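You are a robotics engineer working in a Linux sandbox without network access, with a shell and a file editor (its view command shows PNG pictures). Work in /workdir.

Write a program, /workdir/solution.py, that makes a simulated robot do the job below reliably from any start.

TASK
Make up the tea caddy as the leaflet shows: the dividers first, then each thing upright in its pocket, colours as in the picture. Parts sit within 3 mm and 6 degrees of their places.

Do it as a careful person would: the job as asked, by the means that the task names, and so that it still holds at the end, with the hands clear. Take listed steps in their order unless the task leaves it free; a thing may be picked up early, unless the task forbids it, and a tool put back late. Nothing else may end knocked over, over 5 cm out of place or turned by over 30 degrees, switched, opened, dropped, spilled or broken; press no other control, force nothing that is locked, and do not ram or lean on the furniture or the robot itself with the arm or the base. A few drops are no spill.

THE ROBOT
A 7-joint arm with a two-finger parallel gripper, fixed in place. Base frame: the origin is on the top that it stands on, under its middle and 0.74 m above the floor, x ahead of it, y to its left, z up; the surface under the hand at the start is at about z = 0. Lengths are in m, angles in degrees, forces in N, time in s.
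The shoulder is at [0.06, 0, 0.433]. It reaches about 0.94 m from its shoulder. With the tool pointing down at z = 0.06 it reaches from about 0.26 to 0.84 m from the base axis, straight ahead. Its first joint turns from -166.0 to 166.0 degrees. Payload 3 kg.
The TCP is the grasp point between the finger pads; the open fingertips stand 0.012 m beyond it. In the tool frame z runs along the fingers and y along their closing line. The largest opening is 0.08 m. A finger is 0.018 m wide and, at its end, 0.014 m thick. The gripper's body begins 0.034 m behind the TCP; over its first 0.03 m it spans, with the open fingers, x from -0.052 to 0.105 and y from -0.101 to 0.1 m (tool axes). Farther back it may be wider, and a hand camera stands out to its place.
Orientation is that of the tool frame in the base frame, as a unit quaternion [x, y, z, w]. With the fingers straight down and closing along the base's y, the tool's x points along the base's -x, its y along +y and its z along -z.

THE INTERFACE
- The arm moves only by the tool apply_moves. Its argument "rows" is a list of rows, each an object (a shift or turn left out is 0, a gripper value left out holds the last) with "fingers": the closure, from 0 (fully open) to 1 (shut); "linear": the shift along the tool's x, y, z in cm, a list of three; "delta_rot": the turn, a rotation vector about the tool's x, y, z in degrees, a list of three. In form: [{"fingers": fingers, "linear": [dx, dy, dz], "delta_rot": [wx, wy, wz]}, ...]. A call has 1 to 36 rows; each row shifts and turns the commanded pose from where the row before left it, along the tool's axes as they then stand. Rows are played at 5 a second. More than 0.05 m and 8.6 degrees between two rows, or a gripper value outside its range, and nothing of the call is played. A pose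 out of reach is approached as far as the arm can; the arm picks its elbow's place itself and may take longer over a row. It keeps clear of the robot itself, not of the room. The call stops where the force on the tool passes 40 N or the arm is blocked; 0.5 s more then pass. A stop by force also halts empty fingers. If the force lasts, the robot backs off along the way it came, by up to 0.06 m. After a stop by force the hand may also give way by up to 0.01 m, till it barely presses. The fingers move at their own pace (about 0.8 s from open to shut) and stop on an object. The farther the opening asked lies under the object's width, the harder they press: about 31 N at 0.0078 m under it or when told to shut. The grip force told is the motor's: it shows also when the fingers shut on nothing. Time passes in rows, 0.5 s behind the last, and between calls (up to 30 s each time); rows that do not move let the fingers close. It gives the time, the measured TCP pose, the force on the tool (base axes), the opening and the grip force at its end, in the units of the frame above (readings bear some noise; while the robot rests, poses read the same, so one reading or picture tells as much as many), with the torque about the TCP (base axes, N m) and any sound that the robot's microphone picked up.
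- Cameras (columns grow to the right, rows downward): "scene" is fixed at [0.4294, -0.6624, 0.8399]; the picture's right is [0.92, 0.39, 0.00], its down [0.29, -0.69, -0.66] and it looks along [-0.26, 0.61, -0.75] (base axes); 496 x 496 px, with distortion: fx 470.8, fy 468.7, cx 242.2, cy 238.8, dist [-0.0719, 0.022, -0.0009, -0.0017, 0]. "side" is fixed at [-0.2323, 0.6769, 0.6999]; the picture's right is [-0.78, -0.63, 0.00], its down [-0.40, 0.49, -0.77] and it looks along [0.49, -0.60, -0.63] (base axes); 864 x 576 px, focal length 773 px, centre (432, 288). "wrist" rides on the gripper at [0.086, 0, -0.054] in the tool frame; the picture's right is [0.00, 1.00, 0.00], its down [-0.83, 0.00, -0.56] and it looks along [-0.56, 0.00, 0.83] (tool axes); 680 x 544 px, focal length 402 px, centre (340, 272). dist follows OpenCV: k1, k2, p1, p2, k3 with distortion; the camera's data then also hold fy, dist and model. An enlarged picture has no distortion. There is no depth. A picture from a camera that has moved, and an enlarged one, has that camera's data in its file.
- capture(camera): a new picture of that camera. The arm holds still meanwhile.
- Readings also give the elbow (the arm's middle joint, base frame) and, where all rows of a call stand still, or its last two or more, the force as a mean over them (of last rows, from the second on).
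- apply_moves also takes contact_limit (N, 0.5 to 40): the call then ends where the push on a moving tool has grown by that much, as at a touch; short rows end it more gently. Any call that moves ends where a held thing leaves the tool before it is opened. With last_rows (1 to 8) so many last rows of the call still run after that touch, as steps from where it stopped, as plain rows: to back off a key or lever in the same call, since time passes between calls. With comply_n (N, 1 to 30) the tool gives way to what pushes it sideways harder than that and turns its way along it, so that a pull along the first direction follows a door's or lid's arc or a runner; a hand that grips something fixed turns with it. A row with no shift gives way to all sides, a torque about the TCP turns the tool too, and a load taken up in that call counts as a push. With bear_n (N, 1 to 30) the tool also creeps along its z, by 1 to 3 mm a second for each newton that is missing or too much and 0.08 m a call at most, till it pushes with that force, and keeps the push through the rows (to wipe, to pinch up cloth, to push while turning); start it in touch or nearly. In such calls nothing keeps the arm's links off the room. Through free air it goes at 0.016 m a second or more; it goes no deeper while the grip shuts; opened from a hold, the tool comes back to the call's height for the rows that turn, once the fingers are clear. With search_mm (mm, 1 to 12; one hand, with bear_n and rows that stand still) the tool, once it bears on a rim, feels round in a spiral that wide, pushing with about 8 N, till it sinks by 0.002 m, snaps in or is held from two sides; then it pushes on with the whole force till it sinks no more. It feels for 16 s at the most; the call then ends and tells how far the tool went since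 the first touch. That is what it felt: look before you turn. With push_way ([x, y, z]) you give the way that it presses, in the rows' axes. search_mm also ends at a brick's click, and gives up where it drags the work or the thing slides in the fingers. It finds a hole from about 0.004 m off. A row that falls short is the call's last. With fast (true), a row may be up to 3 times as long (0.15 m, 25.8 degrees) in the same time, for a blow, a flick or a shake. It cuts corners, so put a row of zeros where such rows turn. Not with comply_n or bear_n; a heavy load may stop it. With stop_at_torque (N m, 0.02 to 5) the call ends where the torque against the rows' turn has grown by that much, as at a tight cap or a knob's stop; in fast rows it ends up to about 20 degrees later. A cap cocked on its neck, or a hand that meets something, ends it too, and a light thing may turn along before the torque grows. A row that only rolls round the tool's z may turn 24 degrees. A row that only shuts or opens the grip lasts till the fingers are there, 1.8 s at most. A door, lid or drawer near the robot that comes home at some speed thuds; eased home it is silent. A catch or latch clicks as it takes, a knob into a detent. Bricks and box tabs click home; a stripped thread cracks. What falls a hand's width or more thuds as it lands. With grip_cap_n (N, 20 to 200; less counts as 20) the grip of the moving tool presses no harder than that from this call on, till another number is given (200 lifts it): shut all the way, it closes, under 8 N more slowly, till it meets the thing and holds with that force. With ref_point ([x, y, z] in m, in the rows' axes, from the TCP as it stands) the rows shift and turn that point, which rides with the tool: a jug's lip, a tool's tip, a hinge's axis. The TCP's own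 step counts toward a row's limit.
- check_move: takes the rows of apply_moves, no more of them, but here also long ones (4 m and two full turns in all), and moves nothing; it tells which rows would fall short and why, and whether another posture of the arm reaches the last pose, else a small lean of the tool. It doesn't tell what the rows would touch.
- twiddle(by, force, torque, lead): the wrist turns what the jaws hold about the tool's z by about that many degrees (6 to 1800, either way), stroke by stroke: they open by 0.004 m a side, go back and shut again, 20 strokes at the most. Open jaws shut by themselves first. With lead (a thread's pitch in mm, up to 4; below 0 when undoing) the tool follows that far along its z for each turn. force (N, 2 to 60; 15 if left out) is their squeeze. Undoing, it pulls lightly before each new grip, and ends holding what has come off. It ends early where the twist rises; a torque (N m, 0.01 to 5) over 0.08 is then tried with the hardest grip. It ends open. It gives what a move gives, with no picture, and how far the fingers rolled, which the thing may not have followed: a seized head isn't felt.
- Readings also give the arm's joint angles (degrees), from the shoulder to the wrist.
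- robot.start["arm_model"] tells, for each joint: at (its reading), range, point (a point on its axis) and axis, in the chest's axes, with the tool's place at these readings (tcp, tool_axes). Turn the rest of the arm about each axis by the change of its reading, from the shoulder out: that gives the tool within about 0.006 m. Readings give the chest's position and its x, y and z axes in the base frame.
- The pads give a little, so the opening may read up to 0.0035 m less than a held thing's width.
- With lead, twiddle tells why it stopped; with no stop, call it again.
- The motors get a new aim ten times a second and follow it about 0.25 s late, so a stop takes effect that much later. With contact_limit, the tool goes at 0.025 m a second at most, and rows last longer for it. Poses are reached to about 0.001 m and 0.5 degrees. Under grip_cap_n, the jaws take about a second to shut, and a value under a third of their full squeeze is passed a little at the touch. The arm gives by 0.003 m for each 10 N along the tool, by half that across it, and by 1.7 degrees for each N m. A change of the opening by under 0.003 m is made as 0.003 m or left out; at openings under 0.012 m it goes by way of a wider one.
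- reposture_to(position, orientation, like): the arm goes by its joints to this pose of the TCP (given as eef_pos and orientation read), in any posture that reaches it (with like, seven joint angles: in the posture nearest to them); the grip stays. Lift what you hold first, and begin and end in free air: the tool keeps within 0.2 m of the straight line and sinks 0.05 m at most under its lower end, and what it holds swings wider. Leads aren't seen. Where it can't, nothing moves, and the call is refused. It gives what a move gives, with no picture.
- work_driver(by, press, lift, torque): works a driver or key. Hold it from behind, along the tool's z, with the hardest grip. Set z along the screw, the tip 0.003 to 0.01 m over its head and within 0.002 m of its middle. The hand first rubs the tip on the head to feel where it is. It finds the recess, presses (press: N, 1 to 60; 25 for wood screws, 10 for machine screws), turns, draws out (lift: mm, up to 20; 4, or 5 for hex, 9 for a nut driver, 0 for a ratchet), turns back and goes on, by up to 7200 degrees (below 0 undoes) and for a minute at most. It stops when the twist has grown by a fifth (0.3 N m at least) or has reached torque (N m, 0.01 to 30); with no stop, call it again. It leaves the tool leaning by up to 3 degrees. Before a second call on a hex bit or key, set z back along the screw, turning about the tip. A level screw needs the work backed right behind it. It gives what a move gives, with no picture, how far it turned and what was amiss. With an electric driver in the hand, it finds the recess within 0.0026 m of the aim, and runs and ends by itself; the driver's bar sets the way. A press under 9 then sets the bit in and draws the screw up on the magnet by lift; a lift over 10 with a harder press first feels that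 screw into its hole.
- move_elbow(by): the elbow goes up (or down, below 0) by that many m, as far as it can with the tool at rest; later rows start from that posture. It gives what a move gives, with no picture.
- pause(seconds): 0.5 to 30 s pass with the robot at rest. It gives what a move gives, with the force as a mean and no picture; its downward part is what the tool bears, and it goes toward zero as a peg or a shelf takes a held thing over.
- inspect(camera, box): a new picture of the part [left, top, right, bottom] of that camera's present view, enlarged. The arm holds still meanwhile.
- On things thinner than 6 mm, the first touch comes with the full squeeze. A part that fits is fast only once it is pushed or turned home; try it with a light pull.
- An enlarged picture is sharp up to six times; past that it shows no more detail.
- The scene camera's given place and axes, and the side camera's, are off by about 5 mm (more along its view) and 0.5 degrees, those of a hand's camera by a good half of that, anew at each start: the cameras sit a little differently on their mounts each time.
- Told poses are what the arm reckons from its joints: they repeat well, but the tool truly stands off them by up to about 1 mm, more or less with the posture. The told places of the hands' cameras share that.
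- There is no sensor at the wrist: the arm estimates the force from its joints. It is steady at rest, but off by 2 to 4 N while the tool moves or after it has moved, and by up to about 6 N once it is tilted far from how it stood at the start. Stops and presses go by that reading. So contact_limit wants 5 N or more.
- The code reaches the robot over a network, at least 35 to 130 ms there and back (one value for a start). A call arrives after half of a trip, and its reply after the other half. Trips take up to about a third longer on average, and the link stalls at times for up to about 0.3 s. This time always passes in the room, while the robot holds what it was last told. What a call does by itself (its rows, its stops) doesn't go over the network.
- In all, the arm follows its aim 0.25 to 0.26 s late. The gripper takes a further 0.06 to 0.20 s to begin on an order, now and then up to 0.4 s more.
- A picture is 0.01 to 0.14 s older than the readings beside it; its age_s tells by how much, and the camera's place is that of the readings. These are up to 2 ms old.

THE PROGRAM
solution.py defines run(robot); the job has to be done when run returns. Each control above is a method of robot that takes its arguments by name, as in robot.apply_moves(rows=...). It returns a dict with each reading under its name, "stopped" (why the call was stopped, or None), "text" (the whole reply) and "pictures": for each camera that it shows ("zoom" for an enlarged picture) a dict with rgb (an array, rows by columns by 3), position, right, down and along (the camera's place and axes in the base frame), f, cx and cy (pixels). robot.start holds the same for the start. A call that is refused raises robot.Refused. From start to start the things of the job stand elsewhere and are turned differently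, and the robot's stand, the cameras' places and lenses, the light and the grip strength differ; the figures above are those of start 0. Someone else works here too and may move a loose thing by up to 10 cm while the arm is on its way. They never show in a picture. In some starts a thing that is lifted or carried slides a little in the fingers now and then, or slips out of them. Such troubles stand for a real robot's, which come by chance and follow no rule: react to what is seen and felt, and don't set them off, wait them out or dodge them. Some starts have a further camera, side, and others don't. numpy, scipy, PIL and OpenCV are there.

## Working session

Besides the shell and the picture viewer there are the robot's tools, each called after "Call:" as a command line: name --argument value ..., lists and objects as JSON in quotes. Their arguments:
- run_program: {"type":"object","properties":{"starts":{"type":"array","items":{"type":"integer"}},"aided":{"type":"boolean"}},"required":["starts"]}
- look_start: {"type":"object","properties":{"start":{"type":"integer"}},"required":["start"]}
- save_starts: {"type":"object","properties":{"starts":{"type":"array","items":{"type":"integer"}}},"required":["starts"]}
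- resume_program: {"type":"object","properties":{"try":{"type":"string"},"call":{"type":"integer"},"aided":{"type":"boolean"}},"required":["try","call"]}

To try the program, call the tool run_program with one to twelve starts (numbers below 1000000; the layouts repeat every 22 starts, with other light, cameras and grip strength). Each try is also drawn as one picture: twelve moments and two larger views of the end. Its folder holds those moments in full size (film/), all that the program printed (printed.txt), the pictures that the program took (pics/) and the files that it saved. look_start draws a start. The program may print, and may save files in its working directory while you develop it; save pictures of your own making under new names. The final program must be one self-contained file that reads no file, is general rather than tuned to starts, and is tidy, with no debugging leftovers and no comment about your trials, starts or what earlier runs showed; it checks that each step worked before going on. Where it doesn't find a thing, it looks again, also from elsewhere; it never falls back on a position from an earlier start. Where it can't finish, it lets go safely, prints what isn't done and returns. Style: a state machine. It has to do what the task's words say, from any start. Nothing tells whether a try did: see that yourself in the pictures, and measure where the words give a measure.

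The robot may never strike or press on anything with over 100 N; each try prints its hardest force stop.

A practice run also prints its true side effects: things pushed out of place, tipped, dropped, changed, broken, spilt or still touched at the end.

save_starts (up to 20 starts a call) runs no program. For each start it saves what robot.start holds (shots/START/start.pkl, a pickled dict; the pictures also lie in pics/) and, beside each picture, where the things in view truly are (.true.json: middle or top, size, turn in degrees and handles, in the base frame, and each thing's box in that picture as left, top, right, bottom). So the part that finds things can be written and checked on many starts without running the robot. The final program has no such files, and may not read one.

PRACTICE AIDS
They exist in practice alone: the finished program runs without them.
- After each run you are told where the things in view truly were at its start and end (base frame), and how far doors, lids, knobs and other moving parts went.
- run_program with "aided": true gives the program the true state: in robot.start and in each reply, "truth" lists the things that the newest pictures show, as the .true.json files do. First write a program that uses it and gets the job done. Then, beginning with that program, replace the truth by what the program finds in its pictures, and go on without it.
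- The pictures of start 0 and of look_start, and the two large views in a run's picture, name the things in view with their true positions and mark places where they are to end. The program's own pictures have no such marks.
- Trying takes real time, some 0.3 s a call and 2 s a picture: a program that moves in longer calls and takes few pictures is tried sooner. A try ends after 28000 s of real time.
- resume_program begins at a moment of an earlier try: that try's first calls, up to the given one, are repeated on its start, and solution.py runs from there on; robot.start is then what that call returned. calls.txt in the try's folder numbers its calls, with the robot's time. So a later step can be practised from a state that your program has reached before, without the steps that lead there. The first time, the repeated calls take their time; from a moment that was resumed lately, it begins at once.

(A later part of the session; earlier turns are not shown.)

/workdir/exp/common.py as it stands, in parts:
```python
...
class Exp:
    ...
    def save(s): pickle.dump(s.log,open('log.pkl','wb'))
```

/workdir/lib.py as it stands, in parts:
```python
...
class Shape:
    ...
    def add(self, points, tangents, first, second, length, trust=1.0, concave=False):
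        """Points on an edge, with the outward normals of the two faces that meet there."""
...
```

Call:
run_program --starts '[500,501,502,503,504,505,506,507,508,509,510]'

```text
start 500: the program ran to its end; ended at 647 s after 490 calls; force stops 0; side effects: none; picture: runs/048_start500/film.png
truly, at the start (base frame, m): tea caddy middle [0.281, -0.055, 0.016], turned -83.0 degrees; long divider middle [0.39, 0.255, 0.015], turned -90.0 degrees; sugar pot lid middle [0.31, 0.185, 0.018], turned -90.0 degrees; short divider middle [0.34, 0.32, 0.015], turned -90.0 degrees; short divider middle [0.29, 0.32, 0.015], turned -90.0 degrees; purple coffee pod middle [0.19, -0.355, 0.02], turned -90.0 degrees; gold coffee pod middle [0.112, -0.355, 0.016], turned 178.0 degrees; teal coffee pod middle [0.334, -0.456, 0.02], turned 117.0 degrees; sugar pot middle [0.21, 0.185, 0.024], turned -90.0 degrees; pod block middle [0.21, 0.317, 0.021], turned -90.0 degrees; tea cup middle [0.273, -0.27, 0.035], turned -90.0 degrees; tea cup middle [0.262, -0.36, 0.035], turned -27.0 degrees; mint tea carton middle [0.265, -0.452, 0.036], turned 178.0 degrees; breakfast tea carton middle [0.37, -0.387, 0.036], turned -90.0 degrees; camomile tea carton middle [0.37, -0.259, 0.036], turned -90.0 degrees; jasmine tea carton middle [0.37, -0.323, 0.036], turned -90.0 degrees
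truly, at the end (base frame, m): tea caddy middle [0.281, -0.055, 0.016], turned -83.0 degrees; long divider middle [0.288, -0.054, 0.021], turned -83.0 degrees; sugar pot lid middle [0.254, -0.057, 0.057], turned -82.0 degrees; short divider middle [0.274, 0.003, 0.021], turned 7.0 degrees; short divider middle [0.289, -0.112, 0.021], turned 7.0 degrees; purple coffee pod middle [0.316, -0.05, 0.044], turned -22.0 degrees; gold coffee pod middle [0.311, -0.016, 0.044], turned -69.0 degrees; teal coffee pod middle [0.321, -0.086, 0.044], turned -101.0 degrees; sugar pot middle [0.254, -0.058, 0.03], turned -82.0 degrees; pod block middle [0.316, -0.05, 0.027], turned 97.0 degrees; tea cup middle [0.242, 0.034, 0.041], turned 172.0 degrees; tea cup middle [0.266, -0.15, 0.041], turned -94.0 degrees; mint tea carton middle [0.325, -0.126, 0.042], turned 97.0 degrees; breakfast tea carton middle [0.302, 0.058, 0.042], turned -83.0 degrees; camomile tea carton middle [0.306, 0.026, 0.042], turned -83.0 degrees; jasmine tea carton middle [0.329, -0.157, 0.042], turned -83.0 degrees
pod block: not where it was
blue carton: it did not come up
The tea caddy is made up.

start 501: the program ran to its end; ended at 652 s after 500 calls; force stops 0; side effects: none; picture: runs/048_start501/film.png
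truly, at the start (base frame, m): tea caddy middle [0.272, -0.053, 0.016], turned -79.0 degrees; long divider middle [0.39, 0.255, 0.015], turned -90.0 degrees; sugar pot lid middle [0.31, 0.185, 0.018], turned -90.0 degrees; short divider middle [0.34, 0.32, 0.015], turned -90.0 degrees; short divider middle [0.29, 0.32, 0.015], turned -90.0 degrees; purple coffee pod middle [0.306, -0.468, 0.02], turned -78.0 degrees; gold coffee pod middle [0.384, -0.468, 0.02], turned 168.0 degrees; teal coffee pod middle [0.114, -0.471, 0.016], turned 157.0 degrees; sugar pot middle [0.21, 0.185, 0.024], turned -90.0 degrees; pod block middle [0.21, 0.317, 0.021], turned -90.0 degrees; tea cup middle [0.269, -0.258, 0.035], turned 24.0 degrees; tea cup middle [0.273, -0.36, 0.035], turned -90.0 degrees; mint tea carton middle [0.12, -0.392, 0.032], turned 137.0 degrees; breakfast tea carton middle [0.364, -0.406, 0.036], turned 114.0 degrees; camomile tea carton middle [0.37, -0.259, 0.036], turned -90.0 degrees; jasmine tea carton middle [0.37, -0.323, 0.036], turned -90.0 degrees
truly, at the end (base frame, m): tea caddy middle [0.311, -0.046, 0.016], turned -79.0 degrees; long divider middle [0.318, -0.044, 0.021], turned -79.0 degrees; sugar pot lid middle [0.284, -0.051, 0.057], turned -80.0 degrees; short divider middle [0.3, 0.011, 0.021], turned 11.0 degrees; short divider middle [0.322, -0.103, 0.021], turned 11.0 degrees; purple coffee pod middle [0.346, -0.038, 0.044], turned 98.0 degrees; gold coffee pod middle [0.339, -0.004, 0.044], turned 133.0 degrees; teal coffee pod middle [0.352, -0.074, 0.044], turned -57.0 degrees; sugar pot middle [0.285, -0.051, 0.03], turned -79.0 degrees; pod block middle [0.346, -0.039, 0.027], turned -79.0 degrees; tea cup middle [0.267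, 0.04, 0.041], turned -160.0 degrees; tea cup middle [0.301, -0.142, 0.041], turned 11.0 degrees; mint tea carton middle [0.359, -0.115, 0.042], turned 101.0 degrees; breakfast tea carton middle [0.324, 0.068, 0.042], turned 101.0 degrees; camomile tea carton middle [0.33, 0.036, 0.042], turned -79.0 degrees; jasmine tea carton middle [0.365, -0.146, 0.042], turned -79.0 degrees
The tea caddy is made up.

start 502: the program ran to its end; ended at 594 s after 458 calls; force stops 0; side effects: none; picture: runs/048_start502/film.png
truly, at the start (base frame, m): tea caddy middle [0.295, 0.05, 0.016], turned -91.0 degrees; long divider middle [0.39, 0.355, 0.015], turned -90.0 degrees; sugar pot lid middle [0.31, 0.285, 0.018], turned -90.0 degrees; short divider middle [0.34, 0.42, 0.015], turned -90.0 degrees; short divider middle [0.29, 0.42, 0.015], turned -90.0 degrees; purple coffee pod middle [0.207, -0.315, 0.02], turned -103.0 degrees; gold coffee pod middle [0.245, -0.373, 0.02], turned 122.0 degrees; teal coffee pod middle [0.177, -0.376, 0.02], turned -2.0 degrees; sugar pot middle [0.21, 0.285, 0.024], turned -90.0 degrees; pod block middle [0.21, 0.417, 0.021], turned -90.0 degrees; tea cup middle [0.239, -0.166, 0.035], turned -11.0 degrees; tea cup middle [0.296, -0.264, 0.035], turned -70.0 degrees; mint tea carton middle [0.343, -0.355, 0.036], turned 39.0 degrees; breakfast tea carton middle [0.37, -0.287, 0.036], turned -90.0 degrees; camomile tea carton middle [0.37, -0.159, 0.036], turned -90.0 degrees; jasmine tea carton middle [0.37, -0.223, 0.036], turned -90.0 degrees
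truly, at the end (base frame, m): tea caddy middle [0.295, 0.05, 0.016], turned -91.0 degrees; long divider middle [0.302, 0.05, 0.021], turned -91.0 degrees; sugar pot lid middle [0.268, 0.051, 0.057], turned -90.0 degrees; short divider middle [0.296, 0.108, 0.021], turned -1.0 degrees; short divider middle [0.294, -0.007, 0.021], turned -1.0 degrees; purple coffee pod middle [0.33, 0.05, 0.044], turned 1.0 degrees; gold coffee pod middle [0.332, 0.085, 0.044], turned 167.0 degrees; teal coffee pod middle [0.33, 0.014, 0.044], turned 162.0 degrees; sugar pot middle [0.268, 0.051, 0.03], turned 90.0 degrees; pod block middle [0.331, 0.049, 0.027], turned -91.0 degrees; tea cup middle [0.269, 0.144, 0.041], turned 33.0 degrees; tea cup middle [0.265, -0.042, 0.041], turned -146.0 degrees; mint tea carton middle [0.329, -0.026, 0.042], turned -91.0 degrees; breakfast tea carton middle [0.331, 0.158, 0.042], turned 89.0 degrees; camomile tea carton middle [0.331, 0.125, 0.042], turned -91.0 degrees; jasmine tea carton middle [0.328, -0.058, 0.042], turned 89.0 degrees
The tea caddy is made up.

start 503: the program ran to its end; ended at 674 s after 485 calls; force stops 0; side effects: none; picture: runs/048_start503/film.png
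truly, at the start (base frame, m): tea caddy middle [0.252, 0.144, 0.016], turned -86.0 degrees; long divider middle [0.386, 0.465, 0.015], turned -87.0 degrees; sugar pot lid middle [0.309, 0.391, 0.018], turned -87.0 degrees; short divider middle [0.333, 0.528, 0.015], turned -87.0 degrees; short divider middle [0.283, 0.525, 0.015], turned -87.0 degrees; purple coffee pod middle [0.112, -0.231, 0.016], turned -85.0 degrees; gold coffee pod middle [0.178, -0.241, 0.02], turned 116.0 degrees; teal coffee pod middle [0.3, -0.232, 0.02], turned -51.0 degrees; sugar pot middle [0.209, 0.387, 0.024], turned -87.0 degrees; pod block middle [0.203, 0.519, 0.021], turned -87.0 degrees; tea cup middle [0.238, -0.058, 0.035], turned 114.0 degrees; tea cup middle [0.273, -0.16, 0.035], turned -90.0 degrees; mint tea carton middle [0.362, -0.238, 0.036], turned -33.0 degrees; breakfast tea carton middle [0.239, -0.264, 0.036], turned -166.0 degrees; camomile tea carton middle [0.37, -0.059, 0.036], turned -90.0 degrees; jasmine tea carton middle [0.37, -0.123, 0.036], turned -90.0 degrees
truly, at the end (base frame, m): tea caddy middle [0.29, 0.148, 0.016], turned -86.0 degrees; long divider middle [0.298, 0.149, 0.021], turned 94.0 degrees; sugar pot lid middle [0.264, 0.147, 0.057], turned -86.0 degrees; short divider middle [0.295, 0.091, 0.021], turned 4.0 degrees; short divider middle [0.286, 0.206, 0.021], turned 4.0 degrees; purple coffee pod middle [0.325, 0.15, 0.044], turned -6.0 degrees; gold coffee pod middle [0.322, 0.186, 0.044], turned -135.0 degrees; teal coffee pod middle [0.328, 0.115, 0.044], turned 43.0 degrees; sugar pot middle [0.265, 0.146, 0.03], turned -86.0 degrees; pod block middle [0.325, 0.15, 0.027], turned 94.0 degrees; tea cup middle [0.256, 0.239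, 0.041], turned -91.0 degrees; tea cup middle [0.27, 0.054, 0.041], turned -41.0 degrees; mint tea carton middle [0.331, 0.075, 0.042], turned -86.0 degrees; breakfast tea carton middle [0.317, 0.26, 0.042], turned -86.0 degrees; camomile tea carton middle [0.319, 0.227, 0.042], turned 95.0 degrees; jasmine tea carton middle [0.333, 0.042, 0.042], turned -86.0 degrees
The tea caddy is made up.

start 504: the program ran to its end; ended at 647 s after 482 calls; force stops 0; side effects: none; picture: runs/048_start504/film.png
truly, at the start (base frame, m): tea caddy middle [0.267, 0.145, 0.016], turned -95.0 degrees; long divider middle [0.389, 0.45, 0.015], turned -91.0 degrees; sugar pot lid middle [0.309, 0.381, 0.018], turned -91.0 degrees; short divider middle [0.34, 0.516, 0.015], turned -91.0 degrees; short divider middle [0.29, 0.516, 0.015], turned -91.0 degrees; purple coffee pod middle [0.209, -0.194, 0.02], turned -174.0 degrees; gold coffee pod middle [0.369, -0.195, 0.02], turned 138.0 degrees; teal coffee pod middle [0.115, -0.216, 0.016], turned -18.0 degrees; sugar pot middle [0.209, 0.382, 0.024], turned -91.0 degrees; pod block middle [0.21, 0.514, 0.021], turned -91.0 degrees; tea cup middle [0.273, -0.07, 0.035], turned -90.0 degrees; tea cup middle [0.273, -0.16, 0.035], turned -90.0 degrees; mint tea carton middle [0.37, -0.251, 0.036], turned -90.0 degrees; breakfast tea carton middle [0.276, -0.263, 0.036], turned -110.0 degrees; camomile tea carton middle [0.37, -0.059, 0.036], turned -90.0 degrees; jasmine tea carton middle [0.37, -0.123, 0.036], turned -90.0 degrees
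truly, at the end (base frame, m): tea caddy middle [0.267, 0.145, 0.016], turned -95.0 degrees; long divider middle [0.275, 0.144, 0.021], turned 85.0 degrees; sugar pot lid middle [0.24, 0.148, 0.057], turned -95.0 degrees; short divider middle [0.262, 0.088, 0.021], turned -5.0 degrees; short divider middle [0.272, 0.203, 0.021], turned -5.0 degrees; purple coffee pod middle [0.302, 0.143, 0.044], turned -45.0 degrees; gold coffee pod middle [0.306, 0.178, 0.044], turned -92.0 degrees; teal coffee pod middle [0.299, 0.107, 0.044], turned 141.0 degrees; sugar pot middle [0.24, 0.148, 0.03], turned -95.0 degrees; pod block middle [0.302, 0.142, 0.027], turned -95.0 degrees; tea cup middle [0.248, 0.239, 0.041], turned 39.0 degrees; tea cup middle [0.231, 0.055, 0.041], turned -137.0 degrees; mint tea carton middle [0.296, 0.066, 0.042], turned 85.0 degrees; breakfast tea carton middle [0.311, 0.25, 0.042], turned -95.0 degrees; camomile tea carton middle [0.309, 0.219, 0.042], turned 85.0 degrees; jasmine tea carton middle [0.292, 0.034, 0.042], turned -96.0 degrees
The tea caddy is made up.

start 505: the program ran to its end; ended at 614 s after 450 calls; force stops 0; side effects: none; picture: runs/048_start505/film.png
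truly, at the start (base frame, m): tea caddy middle [0.308, -0.085, 0.016], turned 45.0 degrees; long divider middle [0.598, 0.046, 0.015], turned -135.0 degrees; sugar pot lid middle [0.491, 0.053, 0.018], turned -135.0 degrees; short divider middle [0.608, 0.127, 0.015], turned -135.0 degrees; short divider middle [0.573, 0.163, 0.015], turned -135.0 degrees; purple coffee pod middle [-0.004, -0.288, 0.02], turned -55.0 degrees; gold coffee pod middle [0.036, -0.38, 0.02], turned 52.0 degrees; teal coffee pod middle [-0.051, -0.22, 0.016], turned 164.0 degrees; sugar pot middle [0.421, 0.124, 0.024], turned -135.0 degrees; pod block middle [0.514, 0.217, 0.021], turned -135.0 degrees; tea cup middle [0.157, -0.235, 0.035], turned 118.0 degrees; tea cup middle [0.086, -0.329, 0.035], turned -29.0 degrees; mint tea carton middle [0.084, -0.439, 0.036], turned -135.0 degrees; breakfast tea carton middle [0.129, -0.394, 0.036], turned -135.0 degrees; camomile tea carton middle [0.22, -0.303, 0.036], turned -135.0 degrees; jasmine tea carton middle [0.175, -0.349, 0.036], turned -135.0 degrees
truly, at the end (base frame, m): tea caddy middle [0.308, -0.085, 0.016], turned 45.0 degrees; long divider middle [0.303, -0.08, 0.021], turned -135.0 degrees; sugar pot lid middle [0.329, -0.104, 0.057], turned -135.0 degrees; short divider middle [0.267, -0.126, 0.021], turned 135.0 degrees; short divider middle [0.349, -0.043, 0.021], turned 135.0 degrees; purple coffee pod middle [0.284, -0.06, 0.044], turned 35.0 degrees; gold coffee pod middle [0.259, -0.086, 0.044], turned 7.0 degrees; teal coffee pod middle [0.31, -0.035, 0.044], turned -76.0 degrees; sugar pot middle [0.328, -0.104, 0.03], turned -135.0 degrees; pod block middle [0.284, -0.061, 0.027], turned -135.0 degrees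; tea cup middle [0.262, -0.169, 0.041], turned 149.0 degrees; tea cup middle [0.392, -0.037, 0.041], turned 47.0 degrees; mint tea carton middle [0.338, -0.005, 0.042], turned 45.0 degrees; breakfast tea carton middle [0.208, -0.138, 0.042], turned -135.0 degrees; camomile tea carton middle [0.229, -0.115, 0.042], turned -135.0 degrees; jasmine tea carton middle [0.36, 0.017, 0.042], turned 45.0 degrees
The tea caddy is made up.

start 506: the program ran to its end; ended at 677 s after 488 calls; force stops 0; side effects: none; picture: runs/048_start506/film.png
truly, at the start (base frame, m): tea caddy middle [0.282, 0.048, 0.016], turned -87.0 degrees; long divider middle [0.39, 0.355, 0.015], turned -90.0 degrees; sugar pot lid middle [0.31, 0.285, 0.018], turned -90.0 degrees; short divider middle [0.34, 0.42, 0.015], turned -90.0 degrees; short divider middle [0.29, 0.42, 0.015], turned -90.0 degrees; purple coffee pod middle [0.375, -0.364, 0.02], turned 89.0 degrees; gold coffee pod middle [0.102, -0.414, 0.016], turned -68.0 degrees; teal coffee pod middle [0.134, -0.297, 0.016], turned -96.0 degrees; sugar pot middle [0.21, 0.285, 0.024], turned -90.0 degrees; pod block middle [0.21, 0.417, 0.021], turned -90.0 degrees; tea cup middle [0.269, -0.15, 0.035], turned -18.0 degrees; tea cup middle [0.273, -0.26, 0.035], turned -90.0 degrees; mint tea carton middle [0.276, -0.336, 0.036], turned 84.0 degrees; breakfast tea carton middle [0.188, -0.327, 0.036], turned -164.0 degrees; camomile tea carton middle [0.37, -0.159, 0.036], turned -90.0 degrees; jasmine tea carton middle [0.37, -0.223, 0.036], turned -90.0 degrees
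truly, at the end (base frame, m): tea caddy middle [0.282, 0.048, 0.016], turned -87.0 degrees; long divider middle [0.29, 0.048, 0.021], turned -87.0 degrees; sugar pot lid middle [0.256, 0.047, 0.057], turned -88.0 degrees; short divider middle [0.28, 0.106, 0.021], turned 3.0 degrees; short divider middle [0.285, -0.01, 0.021], turned 3.0 degrees; purple coffee pod middle [0.318, 0.05, 0.044], turned 76.0 degrees; gold coffee pod middle [0.317, 0.085, 0.044], turned 9.0 degrees; teal coffee pod middle [0.319, 0.014, 0.044], turned -4.0 degrees; sugar pot middle [0.256, 0.047, 0.03], turned 93.0 degrees; pod block middle [0.317, 0.05, 0.027], turned -87.0 degrees; tea cup middle [0.25, 0.139, 0.041], turned -15.0 degrees; tea cup middle [0.26, -0.045, 0.041], turned 137.0 degrees; mint tea carton middle [0.322, -0.027, 0.042], turned 93.0 degrees; breakfast tea carton middle [0.312, 0.159, 0.042], turned -87.0 degrees; camomile tea carton middle [0.313, 0.127, 0.042], turned -87.0 degrees; jasmine tea carton middle [0.322, -0.058, 0.042], turned -87.0 degrees
The tea caddy is made up.

start 507: the program ran to its end; ended at 641 s after 459 calls; force stops 0; side effects: none; picture: runs/048_start507/film.png
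truly, at the start (base frame, m): tea caddy middle [0.288, 0.046, 0.016], turned -85.0 degrees; long divider middle [0.39, 0.355, 0.015], turned -90.0 degrees; sugar pot lid middle [0.31, 0.285, 0.018], turned -90.0 degrees; short divider middle [0.34, 0.42, 0.015], turned -90.0 degrees; short divider middle [0.29, 0.42, 0.015], turned -90.0 degrees; purple coffee pod middle [0.242, -0.357, 0.02], turned 14.0 degrees; gold coffee pod middle [0.114, -0.304, 0.016], turned -79.0 degrees; teal coffee pod middle [0.298, -0.363, 0.02], turned 75.0 degrees; sugar pot middle [0.21, 0.285, 0.024], turned -90.0 degrees; pod block middle [0.21, 0.417, 0.021], turned -90.0 degrees; tea cup middle [0.245, -0.183, 0.035], turned 75.0 degrees; tea cup middle [0.273, -0.26, 0.035], turned -90.0 degrees; mint tea carton middle [0.37, -0.351, 0.036], turned -90.0 degrees; breakfast tea carton middle [0.335, -0.295, 0.036], turned 14.0 degrees; camomile tea carton middle [0.37, -0.159, 0.036], turned -90.0 degrees; jasmine tea carton middle [0.37, -0.223, 0.036], turned -90.0 degrees
truly, at the end (base frame, m): tea caddy middle [0.288, 0.046, 0.016], turned -85.0 degrees; long divider middle [0.295, 0.046, 0.021], turned -85.0 degrees; sugar pot lid middle [0.262, 0.044, 0.057], turned 95.0 degrees; short divider middle [0.283, 0.103, 0.021], turned 5.0 degrees; short divider middle [0.293, -0.012, 0.021], turned 5.0 degrees; purple coffee pod middle [0.323, 0.05, 0.044], turned -146.0 degrees; gold coffee pod middle [0.32, 0.085, 0.044], turned 151.0 degrees; teal coffee pod middle [0.325, 0.014, 0.044], turned -25.0 degrees; sugar pot middle [0.262, 0.044, 0.03], turned -85.0 degrees; pod block middle [0.322, 0.049, 0.027], turned -85.0 degrees; tea cup middle [0.253, 0.135, 0.041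], turned 155.0 degrees; tea cup middle [0.268, -0.049, 0.041], turned 140.0 degrees; mint tea carton middle [0.329, -0.027, 0.042], turned -85.0 degrees; breakfast tea carton middle [0.314, 0.157, 0.042], turned -85.0 degrees; camomile tea carton middle [0.316, 0.125, 0.042], turned 95.0 degrees; jasmine tea carton middle [0.332, -0.058, 0.042], turned -85.0 degrees
The tea caddy is made up.

start 508: the program ran to its end; ended at 720 s after 551 calls; force stops 0; side effects: none; picture: runs/048_start508/film.png
truly, at the start (base frame, m): tea caddy middle [0.241, 0.161, 0.016], turned -88.0 degrees; long divider middle [0.386, 0.471, 0.015], turned -87.0 degrees; sugar pot lid middle [0.31, 0.388, 0.018], turned -111.0 degrees; short divider middle [0.333, 0.533, 0.015], turned -87.0 degrees; short divider middle [0.283, 0.531, 0.015], turned -87.0 degrees; purple coffee pod middle [0.11, -0.192, 0.016], turned 124.0 degrees; gold coffee pod middle [0.186, -0.216, 0.02], turned -30.0 degrees; teal coffee pod middle [0.257, -0.264, 0.02], turned -141.0 degrees; sugar pot middle [0.21, 0.392, 0.024], turned -87.0 degrees; pod block middle [0.204, 0.524, 0.021], turned -87.0 degrees; tea cup middle [0.282, -0.047, 0.035], turned 20.0 degrees; tea cup middle [0.298, -0.173, 0.035], turned 9.0 degrees; mint tea carton middle [0.321, -0.244, 0.036], turned 0.0 degrees; breakfast tea carton middle [0.37, -0.187, 0.036], turned -90.0 degrees; camomile tea carton middle [0.37, -0.059, 0.036], turned -90.0 degrees; jasmine tea carton middle [0.37, -0.123, 0.036], turned -90.0 degrees
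truly, at the end (base frame, m): tea caddy middle [0.281, 0.163, 0.016], turned -88.0 degrees; long divider middle [0.289, 0.164, 0.021], turned -88.0 degrees; sugar pot lid middle [0.254, 0.162, 0.057], turned -88.0 degrees; short divider middle [0.279, 0.221, 0.021], turned 2.0 degrees; short divider middle [0.283, 0.105, 0.021], turned 2.0 degrees; purple coffee pod middle [0.316, 0.164, 0.044], turned 126.0 degrees; gold coffee pod middle [0.316, 0.201, 0.044], turned -43.0 degrees; teal coffee pod middle [0.317, 0.13, 0.044], turned -169.0 degrees; sugar pot middle [0.255, 0.163, 0.03], turned -88.0 degrees; pod block middle [0.316, 0.165, 0.027], turned -88.0 degrees; tea cup middle [0.25, 0.255, 0.041], turned 143.0 degrees; tea cup middle [0.257, 0.07, 0.041], turned -109.0 degrees; mint tea carton middle [0.319, 0.087, 0.042], turned -88.0 degrees; breakfast tea carton middle [0.312, 0.272, 0.042], turned -88.0 degrees; camomile tea carton middle [0.314, 0.241, 0.042], turned -88.0 degrees; jasmine tea carton middle [0.319, 0.056, 0.042], turned -88.0 degrees
green carton: it slipped out of the fingers
The tea caddy is made up.

start 509: the program ran to its end; ended at 598 s after 457 calls; force stops 0; side effects: none; picture: runs/048_start509/film.png
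truly, at the start (base frame, m): tea caddy middle [0.319, 0.0, 0.016], turned 89.0 degrees; long divider middle [0.39, 0.305, 0.015], turned -90.0 degrees; sugar pot lid middle [0.31, 0.235, 0.018], turned -90.0 degrees; short divider middle [0.34, 0.37, 0.015], turned -90.0 degrees; short divider middle [0.29, 0.37, 0.015], turned -90.0 degrees; purple coffee pod middle [0.202, -0.383, 0.02], turned -84.0 degrees; gold coffee pod middle [0.113, -0.329, 0.016], turned 32.0 degrees; teal coffee pod middle [0.262, -0.403, 0.02], turned -166.0 degrees; sugar pot middle [0.21, 0.235, 0.024], turned -90.0 degrees; pod block middle [0.21, 0.367, 0.021], turned -90.0 degrees; tea cup middle [0.284, -0.197, 0.035], turned -169.0 degrees; tea cup middle [0.273, -0.31, 0.035], turned -90.0 degrees; mint tea carton middle [0.37, -0.401, 0.036], turned -90.0 degrees; breakfast tea carton middle [0.37, -0.337, 0.036], turned -90.0 degrees; camomile tea carton middle [0.37, -0.209, 0.036], turned -90.0 degrees; jasmine tea carton middle [0.37, -0.273, 0.036], turned -90.0 degrees
truly, at the end (base frame, m): tea caddy middle [0.319, 0.0, 0.016], turned 89.0 degrees; long divider middle [0.312, 0.0, 0.021], turned -91.0 degrees; sugar pot lid middle [0.348, -0.002, 0.057], turned -91.0 degrees; short divider middle [0.318, -0.059, 0.021], turned 179.0 degrees; short divider middle [0.32, 0.058, 0.021], turned 179.0 degrees; purple coffee pod middle [0.285, -0.001, 0.044], turned 51.0 degrees; gold coffee pod middle [0.284, -0.035, 0.044], turned -134.0 degrees; teal coffee pod middle [0.285, 0.037, 0.044], turned 102.0 degrees; sugar pot middle [0.348, -0.001, 0.03], turned -91.0 degrees; pod block middle [0.284, 0.0, 0.027], turned -91.0 degrees; tea cup middle [0.345, -0.094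, 0.041], turned -140.0 degrees; tea cup middle [0.348, 0.092, 0.041], turned -46.0 degrees; mint tea carton middle [0.286, 0.078, 0.042], turned -91.0 degrees; breakfast tea carton middle [0.283, -0.108, 0.042], turned 89.0 degrees; camomile tea carton middle [0.284, -0.076, 0.042], turned 90.0 degrees; jasmine tea carton middle [0.286, 0.109, 0.042], turned -91.0 degrees
The tea caddy is made up.

start 510: the program ran to its end; ended at 637 s after 482 calls; force stops 0; side effects: none; picture: runs/048_start510/film.png
truly, at the start (base frame, m): tea caddy middle [0.295, 0.043, 0.016], turned -83.0 degrees; long divider middle [0.39, 0.355, 0.015], turned -90.0 degrees; sugar pot lid middle [0.308, 0.273, 0.018], turned -177.0 degrees; short divider middle [0.34, 0.42, 0.015], turned -90.0 degrees; short divider middle [0.29, 0.42, 0.015], turned -90.0 degrees; purple coffee pod middle [0.19, -0.255, 0.02], turned -90.0 degrees; gold coffee pod middle [0.271, -0.351, 0.02], turned -65.0 degrees; teal coffee pod middle [0.113, -0.303, 0.016], turned 11.0 degrees; sugar pot middle [0.21, 0.285, 0.024], turned -90.0 degrees; pod block middle [0.21, 0.417, 0.021], turned -90.0 degrees; tea cup middle [0.273, -0.17, 0.035], turned -90.0 degrees; tea cup middle [0.261, -0.241, 0.035], turned -5.0 degrees; mint tea carton middle [0.373, -0.34, 0.036], turned -123.0 degrees; breakfast tea carton middle [0.206, -0.336, 0.036], turned 31.0 degrees; camomile tea carton middle [0.37, -0.159, 0.036], turned -90.0 degrees; jasmine tea carton middle [0.37, -0.223, 0.036], turned -90.0 degrees
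truly, at the end (base frame, m): tea caddy middle [0.295, 0.043, 0.016], turned -83.0 degrees; long divider middle [0.302, 0.044, 0.021], turned -83.0 degrees; sugar pot lid middle [0.269, 0.04, 0.057], turned -83.0 degrees; short divider middle [0.288, 0.101, 0.021], turned 7.0 degrees; short divider middle [0.302, -0.014, 0.021], turned 7.0 degrees; purple coffee pod middle [0.331, 0.048, 0.044], turned -9.0 degrees; gold coffee pod middle [0.327, 0.083, 0.044], turned 92.0 degrees; teal coffee pod middle [0.334, 0.012, 0.044], turned 92.0 degrees; sugar pot middle [0.268, 0.04, 0.03], turned -83.0 degrees; pod block middle [0.33, 0.048, 0.027], turned -83.0 degrees; tea cup middle [0.256, 0.132, 0.041], turned -8.0 degrees; tea cup middle [0.279, -0.051, 0.041], turned 16.0 degrees; mint tea carton middle [0.339, -0.028, 0.042], turned 97.0 degrees; breakfast tea carton middle [0.317, 0.156, 0.042], turned 97.0 degrees; camomile tea carton middle [0.32, 0.124, 0.042], turned 97.0 degrees; jasmine tea carton middle [0.343, -0.06, 0.042], turned -83.0 degrees
pod block: not where it was
The tea caddy is made up.
```

```bash
cd /workdir; cat > chk.py <<'EOF'
import numpy as np
# order: caddy long lid short short purple gold teal pot block cup cup mint breakfast camomile jasmine ; x y z yaw
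N='long lid short short purple gold teal pot block cup cup mint breakfast camomile jasmine'.split()
W={'long':[(0,7.5,21,0)],'lid':[(0,-27.25,57,0)],'short':[(-58,0,21,90),(58,0,21,90)],'purple':[(0,34.75,44,None)],'gold':[(-35.5,34.75,44,None)],'teal':[(35.5,34.75,44,None)],
   'pot':[(0,-27.25,30,0)],'block':[(0,34.75,27,0)],'cup':[(-92.75,-27.25,41,None),(92.75,-27.25,41,None)],'mint':[(76.8,34.75,42,0)],'breakfast':[(-108.7,34.75,42,0)],'camomile':[(-76.8,34.75,42,0)],'jasmine':[(108.7,34.75,42,0)]}
def check(text):
    for line in text.strip().splitlines():
        s,rest=line.split(':'); R=np.array([[float(v) for v in e.split()] for e in rest.split(';')]); assert R.shape==(16,4),s
        c=R[0]; a=np.radians(c[3]); M=np.array([[np.cos(a),np.sin(a)],[-np.sin(a),np.cos(a)]]); out=[]; used=set()
        for n,r in zip(N,R[1:]):
            p=np.r_[M@(r[:2]-c[:2]),r[2]]; w=min(W[n],key=lambda w:np.linalg.norm(p-w[:3])); used.add((n,w))
            out.append((np.linalg.norm(p-w[:3]),0 if w[3] is None else abs((r[3]-c[3]-w[3]+90)%180-90),n))
        print(s,'places',len(used),'worst %.1f mm (%s)'%(max(out)[0],max(out)[2]),'%.0f deg'%max(o[1] for o in out))
EOF
python3 - <<'EOF'
from chk import check
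check('''
500:281 -55 16 -83;288 -54 21 -83;254 -57 57 -82;274 3 21 7;289 -112 21 7;316 -50 44 0;311 -16 44 0;321 -86 44 0;254 -58 30 -82;316 -50 27 97;242 34 41 0;266 -150 41 0;325 -126 42 97;302 58 42 -83;306 26 42 -83;329 -157 42 -83
501:311 -46 16 -79;318 -44 21 -79;284 -51 57 -80;300 11 21 11;322 -103 21 11;346 -38 44 0;339 -4 44 0;352 -74 44 0;285 -51 30 -79;346 -39 27 -79;267 40 41 0;301 -142 41 0;359 -115 42 101;324 68 42 101;330 36 42 -79;365 -146 42 -79
502:295 50 16 -91;302 50 21 -91;268 51 57 -90;296 108 21 -1;294 -7 21 -1;330 50 44 0;332 85 44 0;330 14 44 0;268 51 30 90;331 49 27 -91;269 144 41 0;265 -42 41 0;329 -26 42 -91;331 158 42 89;331 125 42 -91;328 -58 42 89
503:290 148 16 -86;298 149 21 94;264 147 57 -86;295 91 21 4;286 206 21 4;325 150 44 0;322 186 44 0;328 115 44 0;265 146 30 -86;325 150 27 94;256 239 41 0;270 54 41 0;331 75 42 -86;317 260 42 -86;319 227 42 95;333 42 42 -86
504:267 145 16 -95;275 144 21 85;240 148 57 -95;262 88 21 -5;272 203 21 -5;302 143 44 0;306 178 44 0;299 107 44 0;240 148 30 -95;302 142 27 -95;248 239 41 0;231 55 41 0;296 66 42 85;311 250 42 -95;309 219 42 85;292 34 42 -96
505:308 -85 16 45;303 -80 21 -135;329 -104 57 -135;267 -126 21 135;349 -43 21 135;284 -60 44 0;259 -86 44 0;310 -35 44 0;328 -104 30 -135;284 -61 27 -135;262 -169 41 0;392 -37 41 0;338 -5 42 45;208 -138 42 -135;229 -115 42 -135;360 17 42 45
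506:282 48 16 -87;290 48 21 -87;256 47 57 -88;280 106 21 3;285 -10 21 3;318 50 44 0;317 85 44 0;319 14 44 0;256 47 30 93;317 50 27 -87;250 139 41 0;260 -45 41 0;322 -27 42 93;312 159 42 -87;313 127 42 -87;322 -58 42 -87
507:288 46 16 -85;295 46 21 -85;262 44 57 95;283 103 21 5;293 -12 21 5;323 50 44 0;320 85 44 0;325 14 44 0;262 44 30 -85;322 49 27 -85;253 135 41 0;268 -49 41 0;329 -27 42 -85;314 157 42 -85;316 125 42 95;332 -58 42 -85
508:281 163 16 -88;289 164 21 -88;254 162 57 -88;279 221 21 2;283 105 21 2;316 164 44 0;316 201 44 0;317 130 44 0;255 163 30 -88;316 165 27 -88;250 255 41 0;257 70 41 0;319 87 42 -88;312 272 42 -88;314 241 42 -88;319 56 42 -88
509:319 0 16 89;312 0 21 -91;348 -2 57 -91;318 -59 21 179;320 58 21 179;285 -1 44 0;284 -35 44 0;285 37 44 0;348 -1 30 -91;284 0 27 -91;345 -94 41 0;348 92 41 0;286 78 42 -91;283 -108 42 89;284 -76 42 90;286 109 42 -91
510:295 43 16 -83;302 44 21 -83;269 40 57 -83;288 101 21 7;302 -14 21 7;331 48 44 0;327 83 44 0;334 12 44 0;268 40 30 -83;330 48 27 -83;256 132 41 0;279 -51 41 0;339 -28 42 97;317 156 42 97;320 124 42 97;343 -60 42 -83
''')
EOF
python3 -c "
from PIL import Image
im=Image.open('runs/048_start508/film.png'); print(im.size); im.thumbnail((1400,1400)); im.save('v/m.png')"; ls runs/048_start508; grep -n "left the tool\|stopped" runs/048_start50[08]/calls.txt | head
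```

```text
500 places 15 worst 1.7 mm (jasmine) 1 deg
501 places 15 worst 1.6 mm (purple) 1 deg
502 places 15 worst 1.6 mm (gold) 1 deg
503 places 15 worst 2.2 mm (pot) 1 deg
504 places 15 worst 1.4 mm (gold) 1 deg
505 places 15 worst 1.9 mm (cup) 0 deg
506 places 15 worst 2.2 mm (gold) 1 deg
507 places 15 worst 1.3 mm (jasmine) 0 deg
508 places 15 worst 2.0 mm (gold) 0 deg
509 places 15 worst 2.3 mm (lid) 1 deg
510 places 15 worst 1.9 mm (gold) 0 deg
(1280, 1000)
calls.txt
film
film.png
pics
printed.txt
solution.py
```

View /workdir/v/m.png

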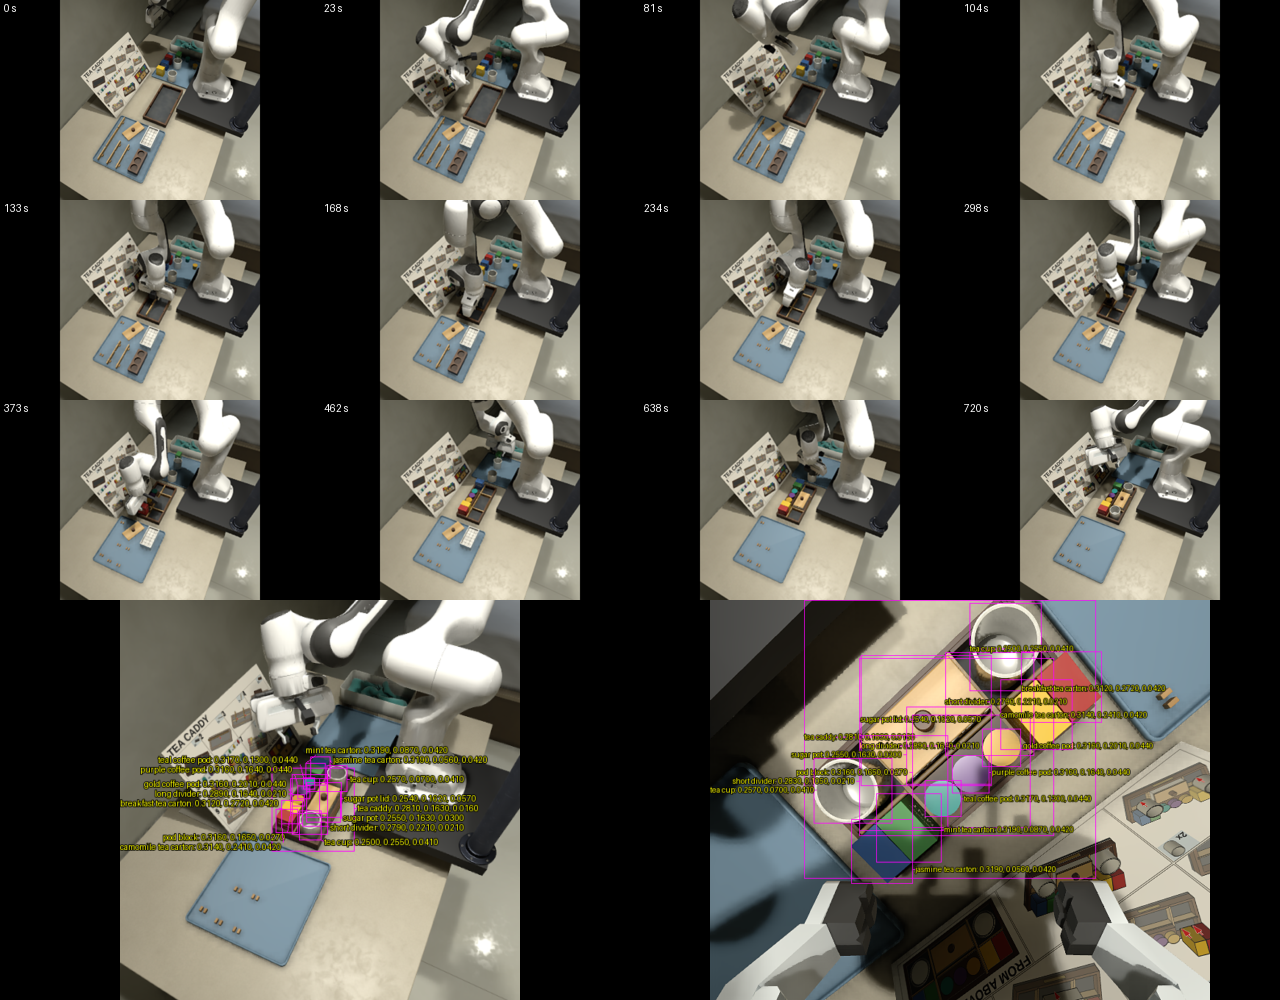

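```bash
cd /workdir; python3 - <<'EOF'
import glob,cv2,numpy as np
ims=[]
for s in (500,508):
    fs=sorted(glob.glob(f'runs/048_start{s}/pics/*_wrist.png'))
    ims+= [cv2.imread(f) for f in (fs[-3],fs[-1])]
cv2.imwrite('v/m.png',np.vstack([np.hstack(ims[:2]),np.hstack(ims[2:])]))
EOF
head -5 runs/048_start508/calls.txt | cut -c1-200
```

```text
1 1.8 s apply_moves
2 4.0 s reposture_to
3 4.9 s apply_moves
4 5.0 s capture
5 6.6 s reposture_to
```

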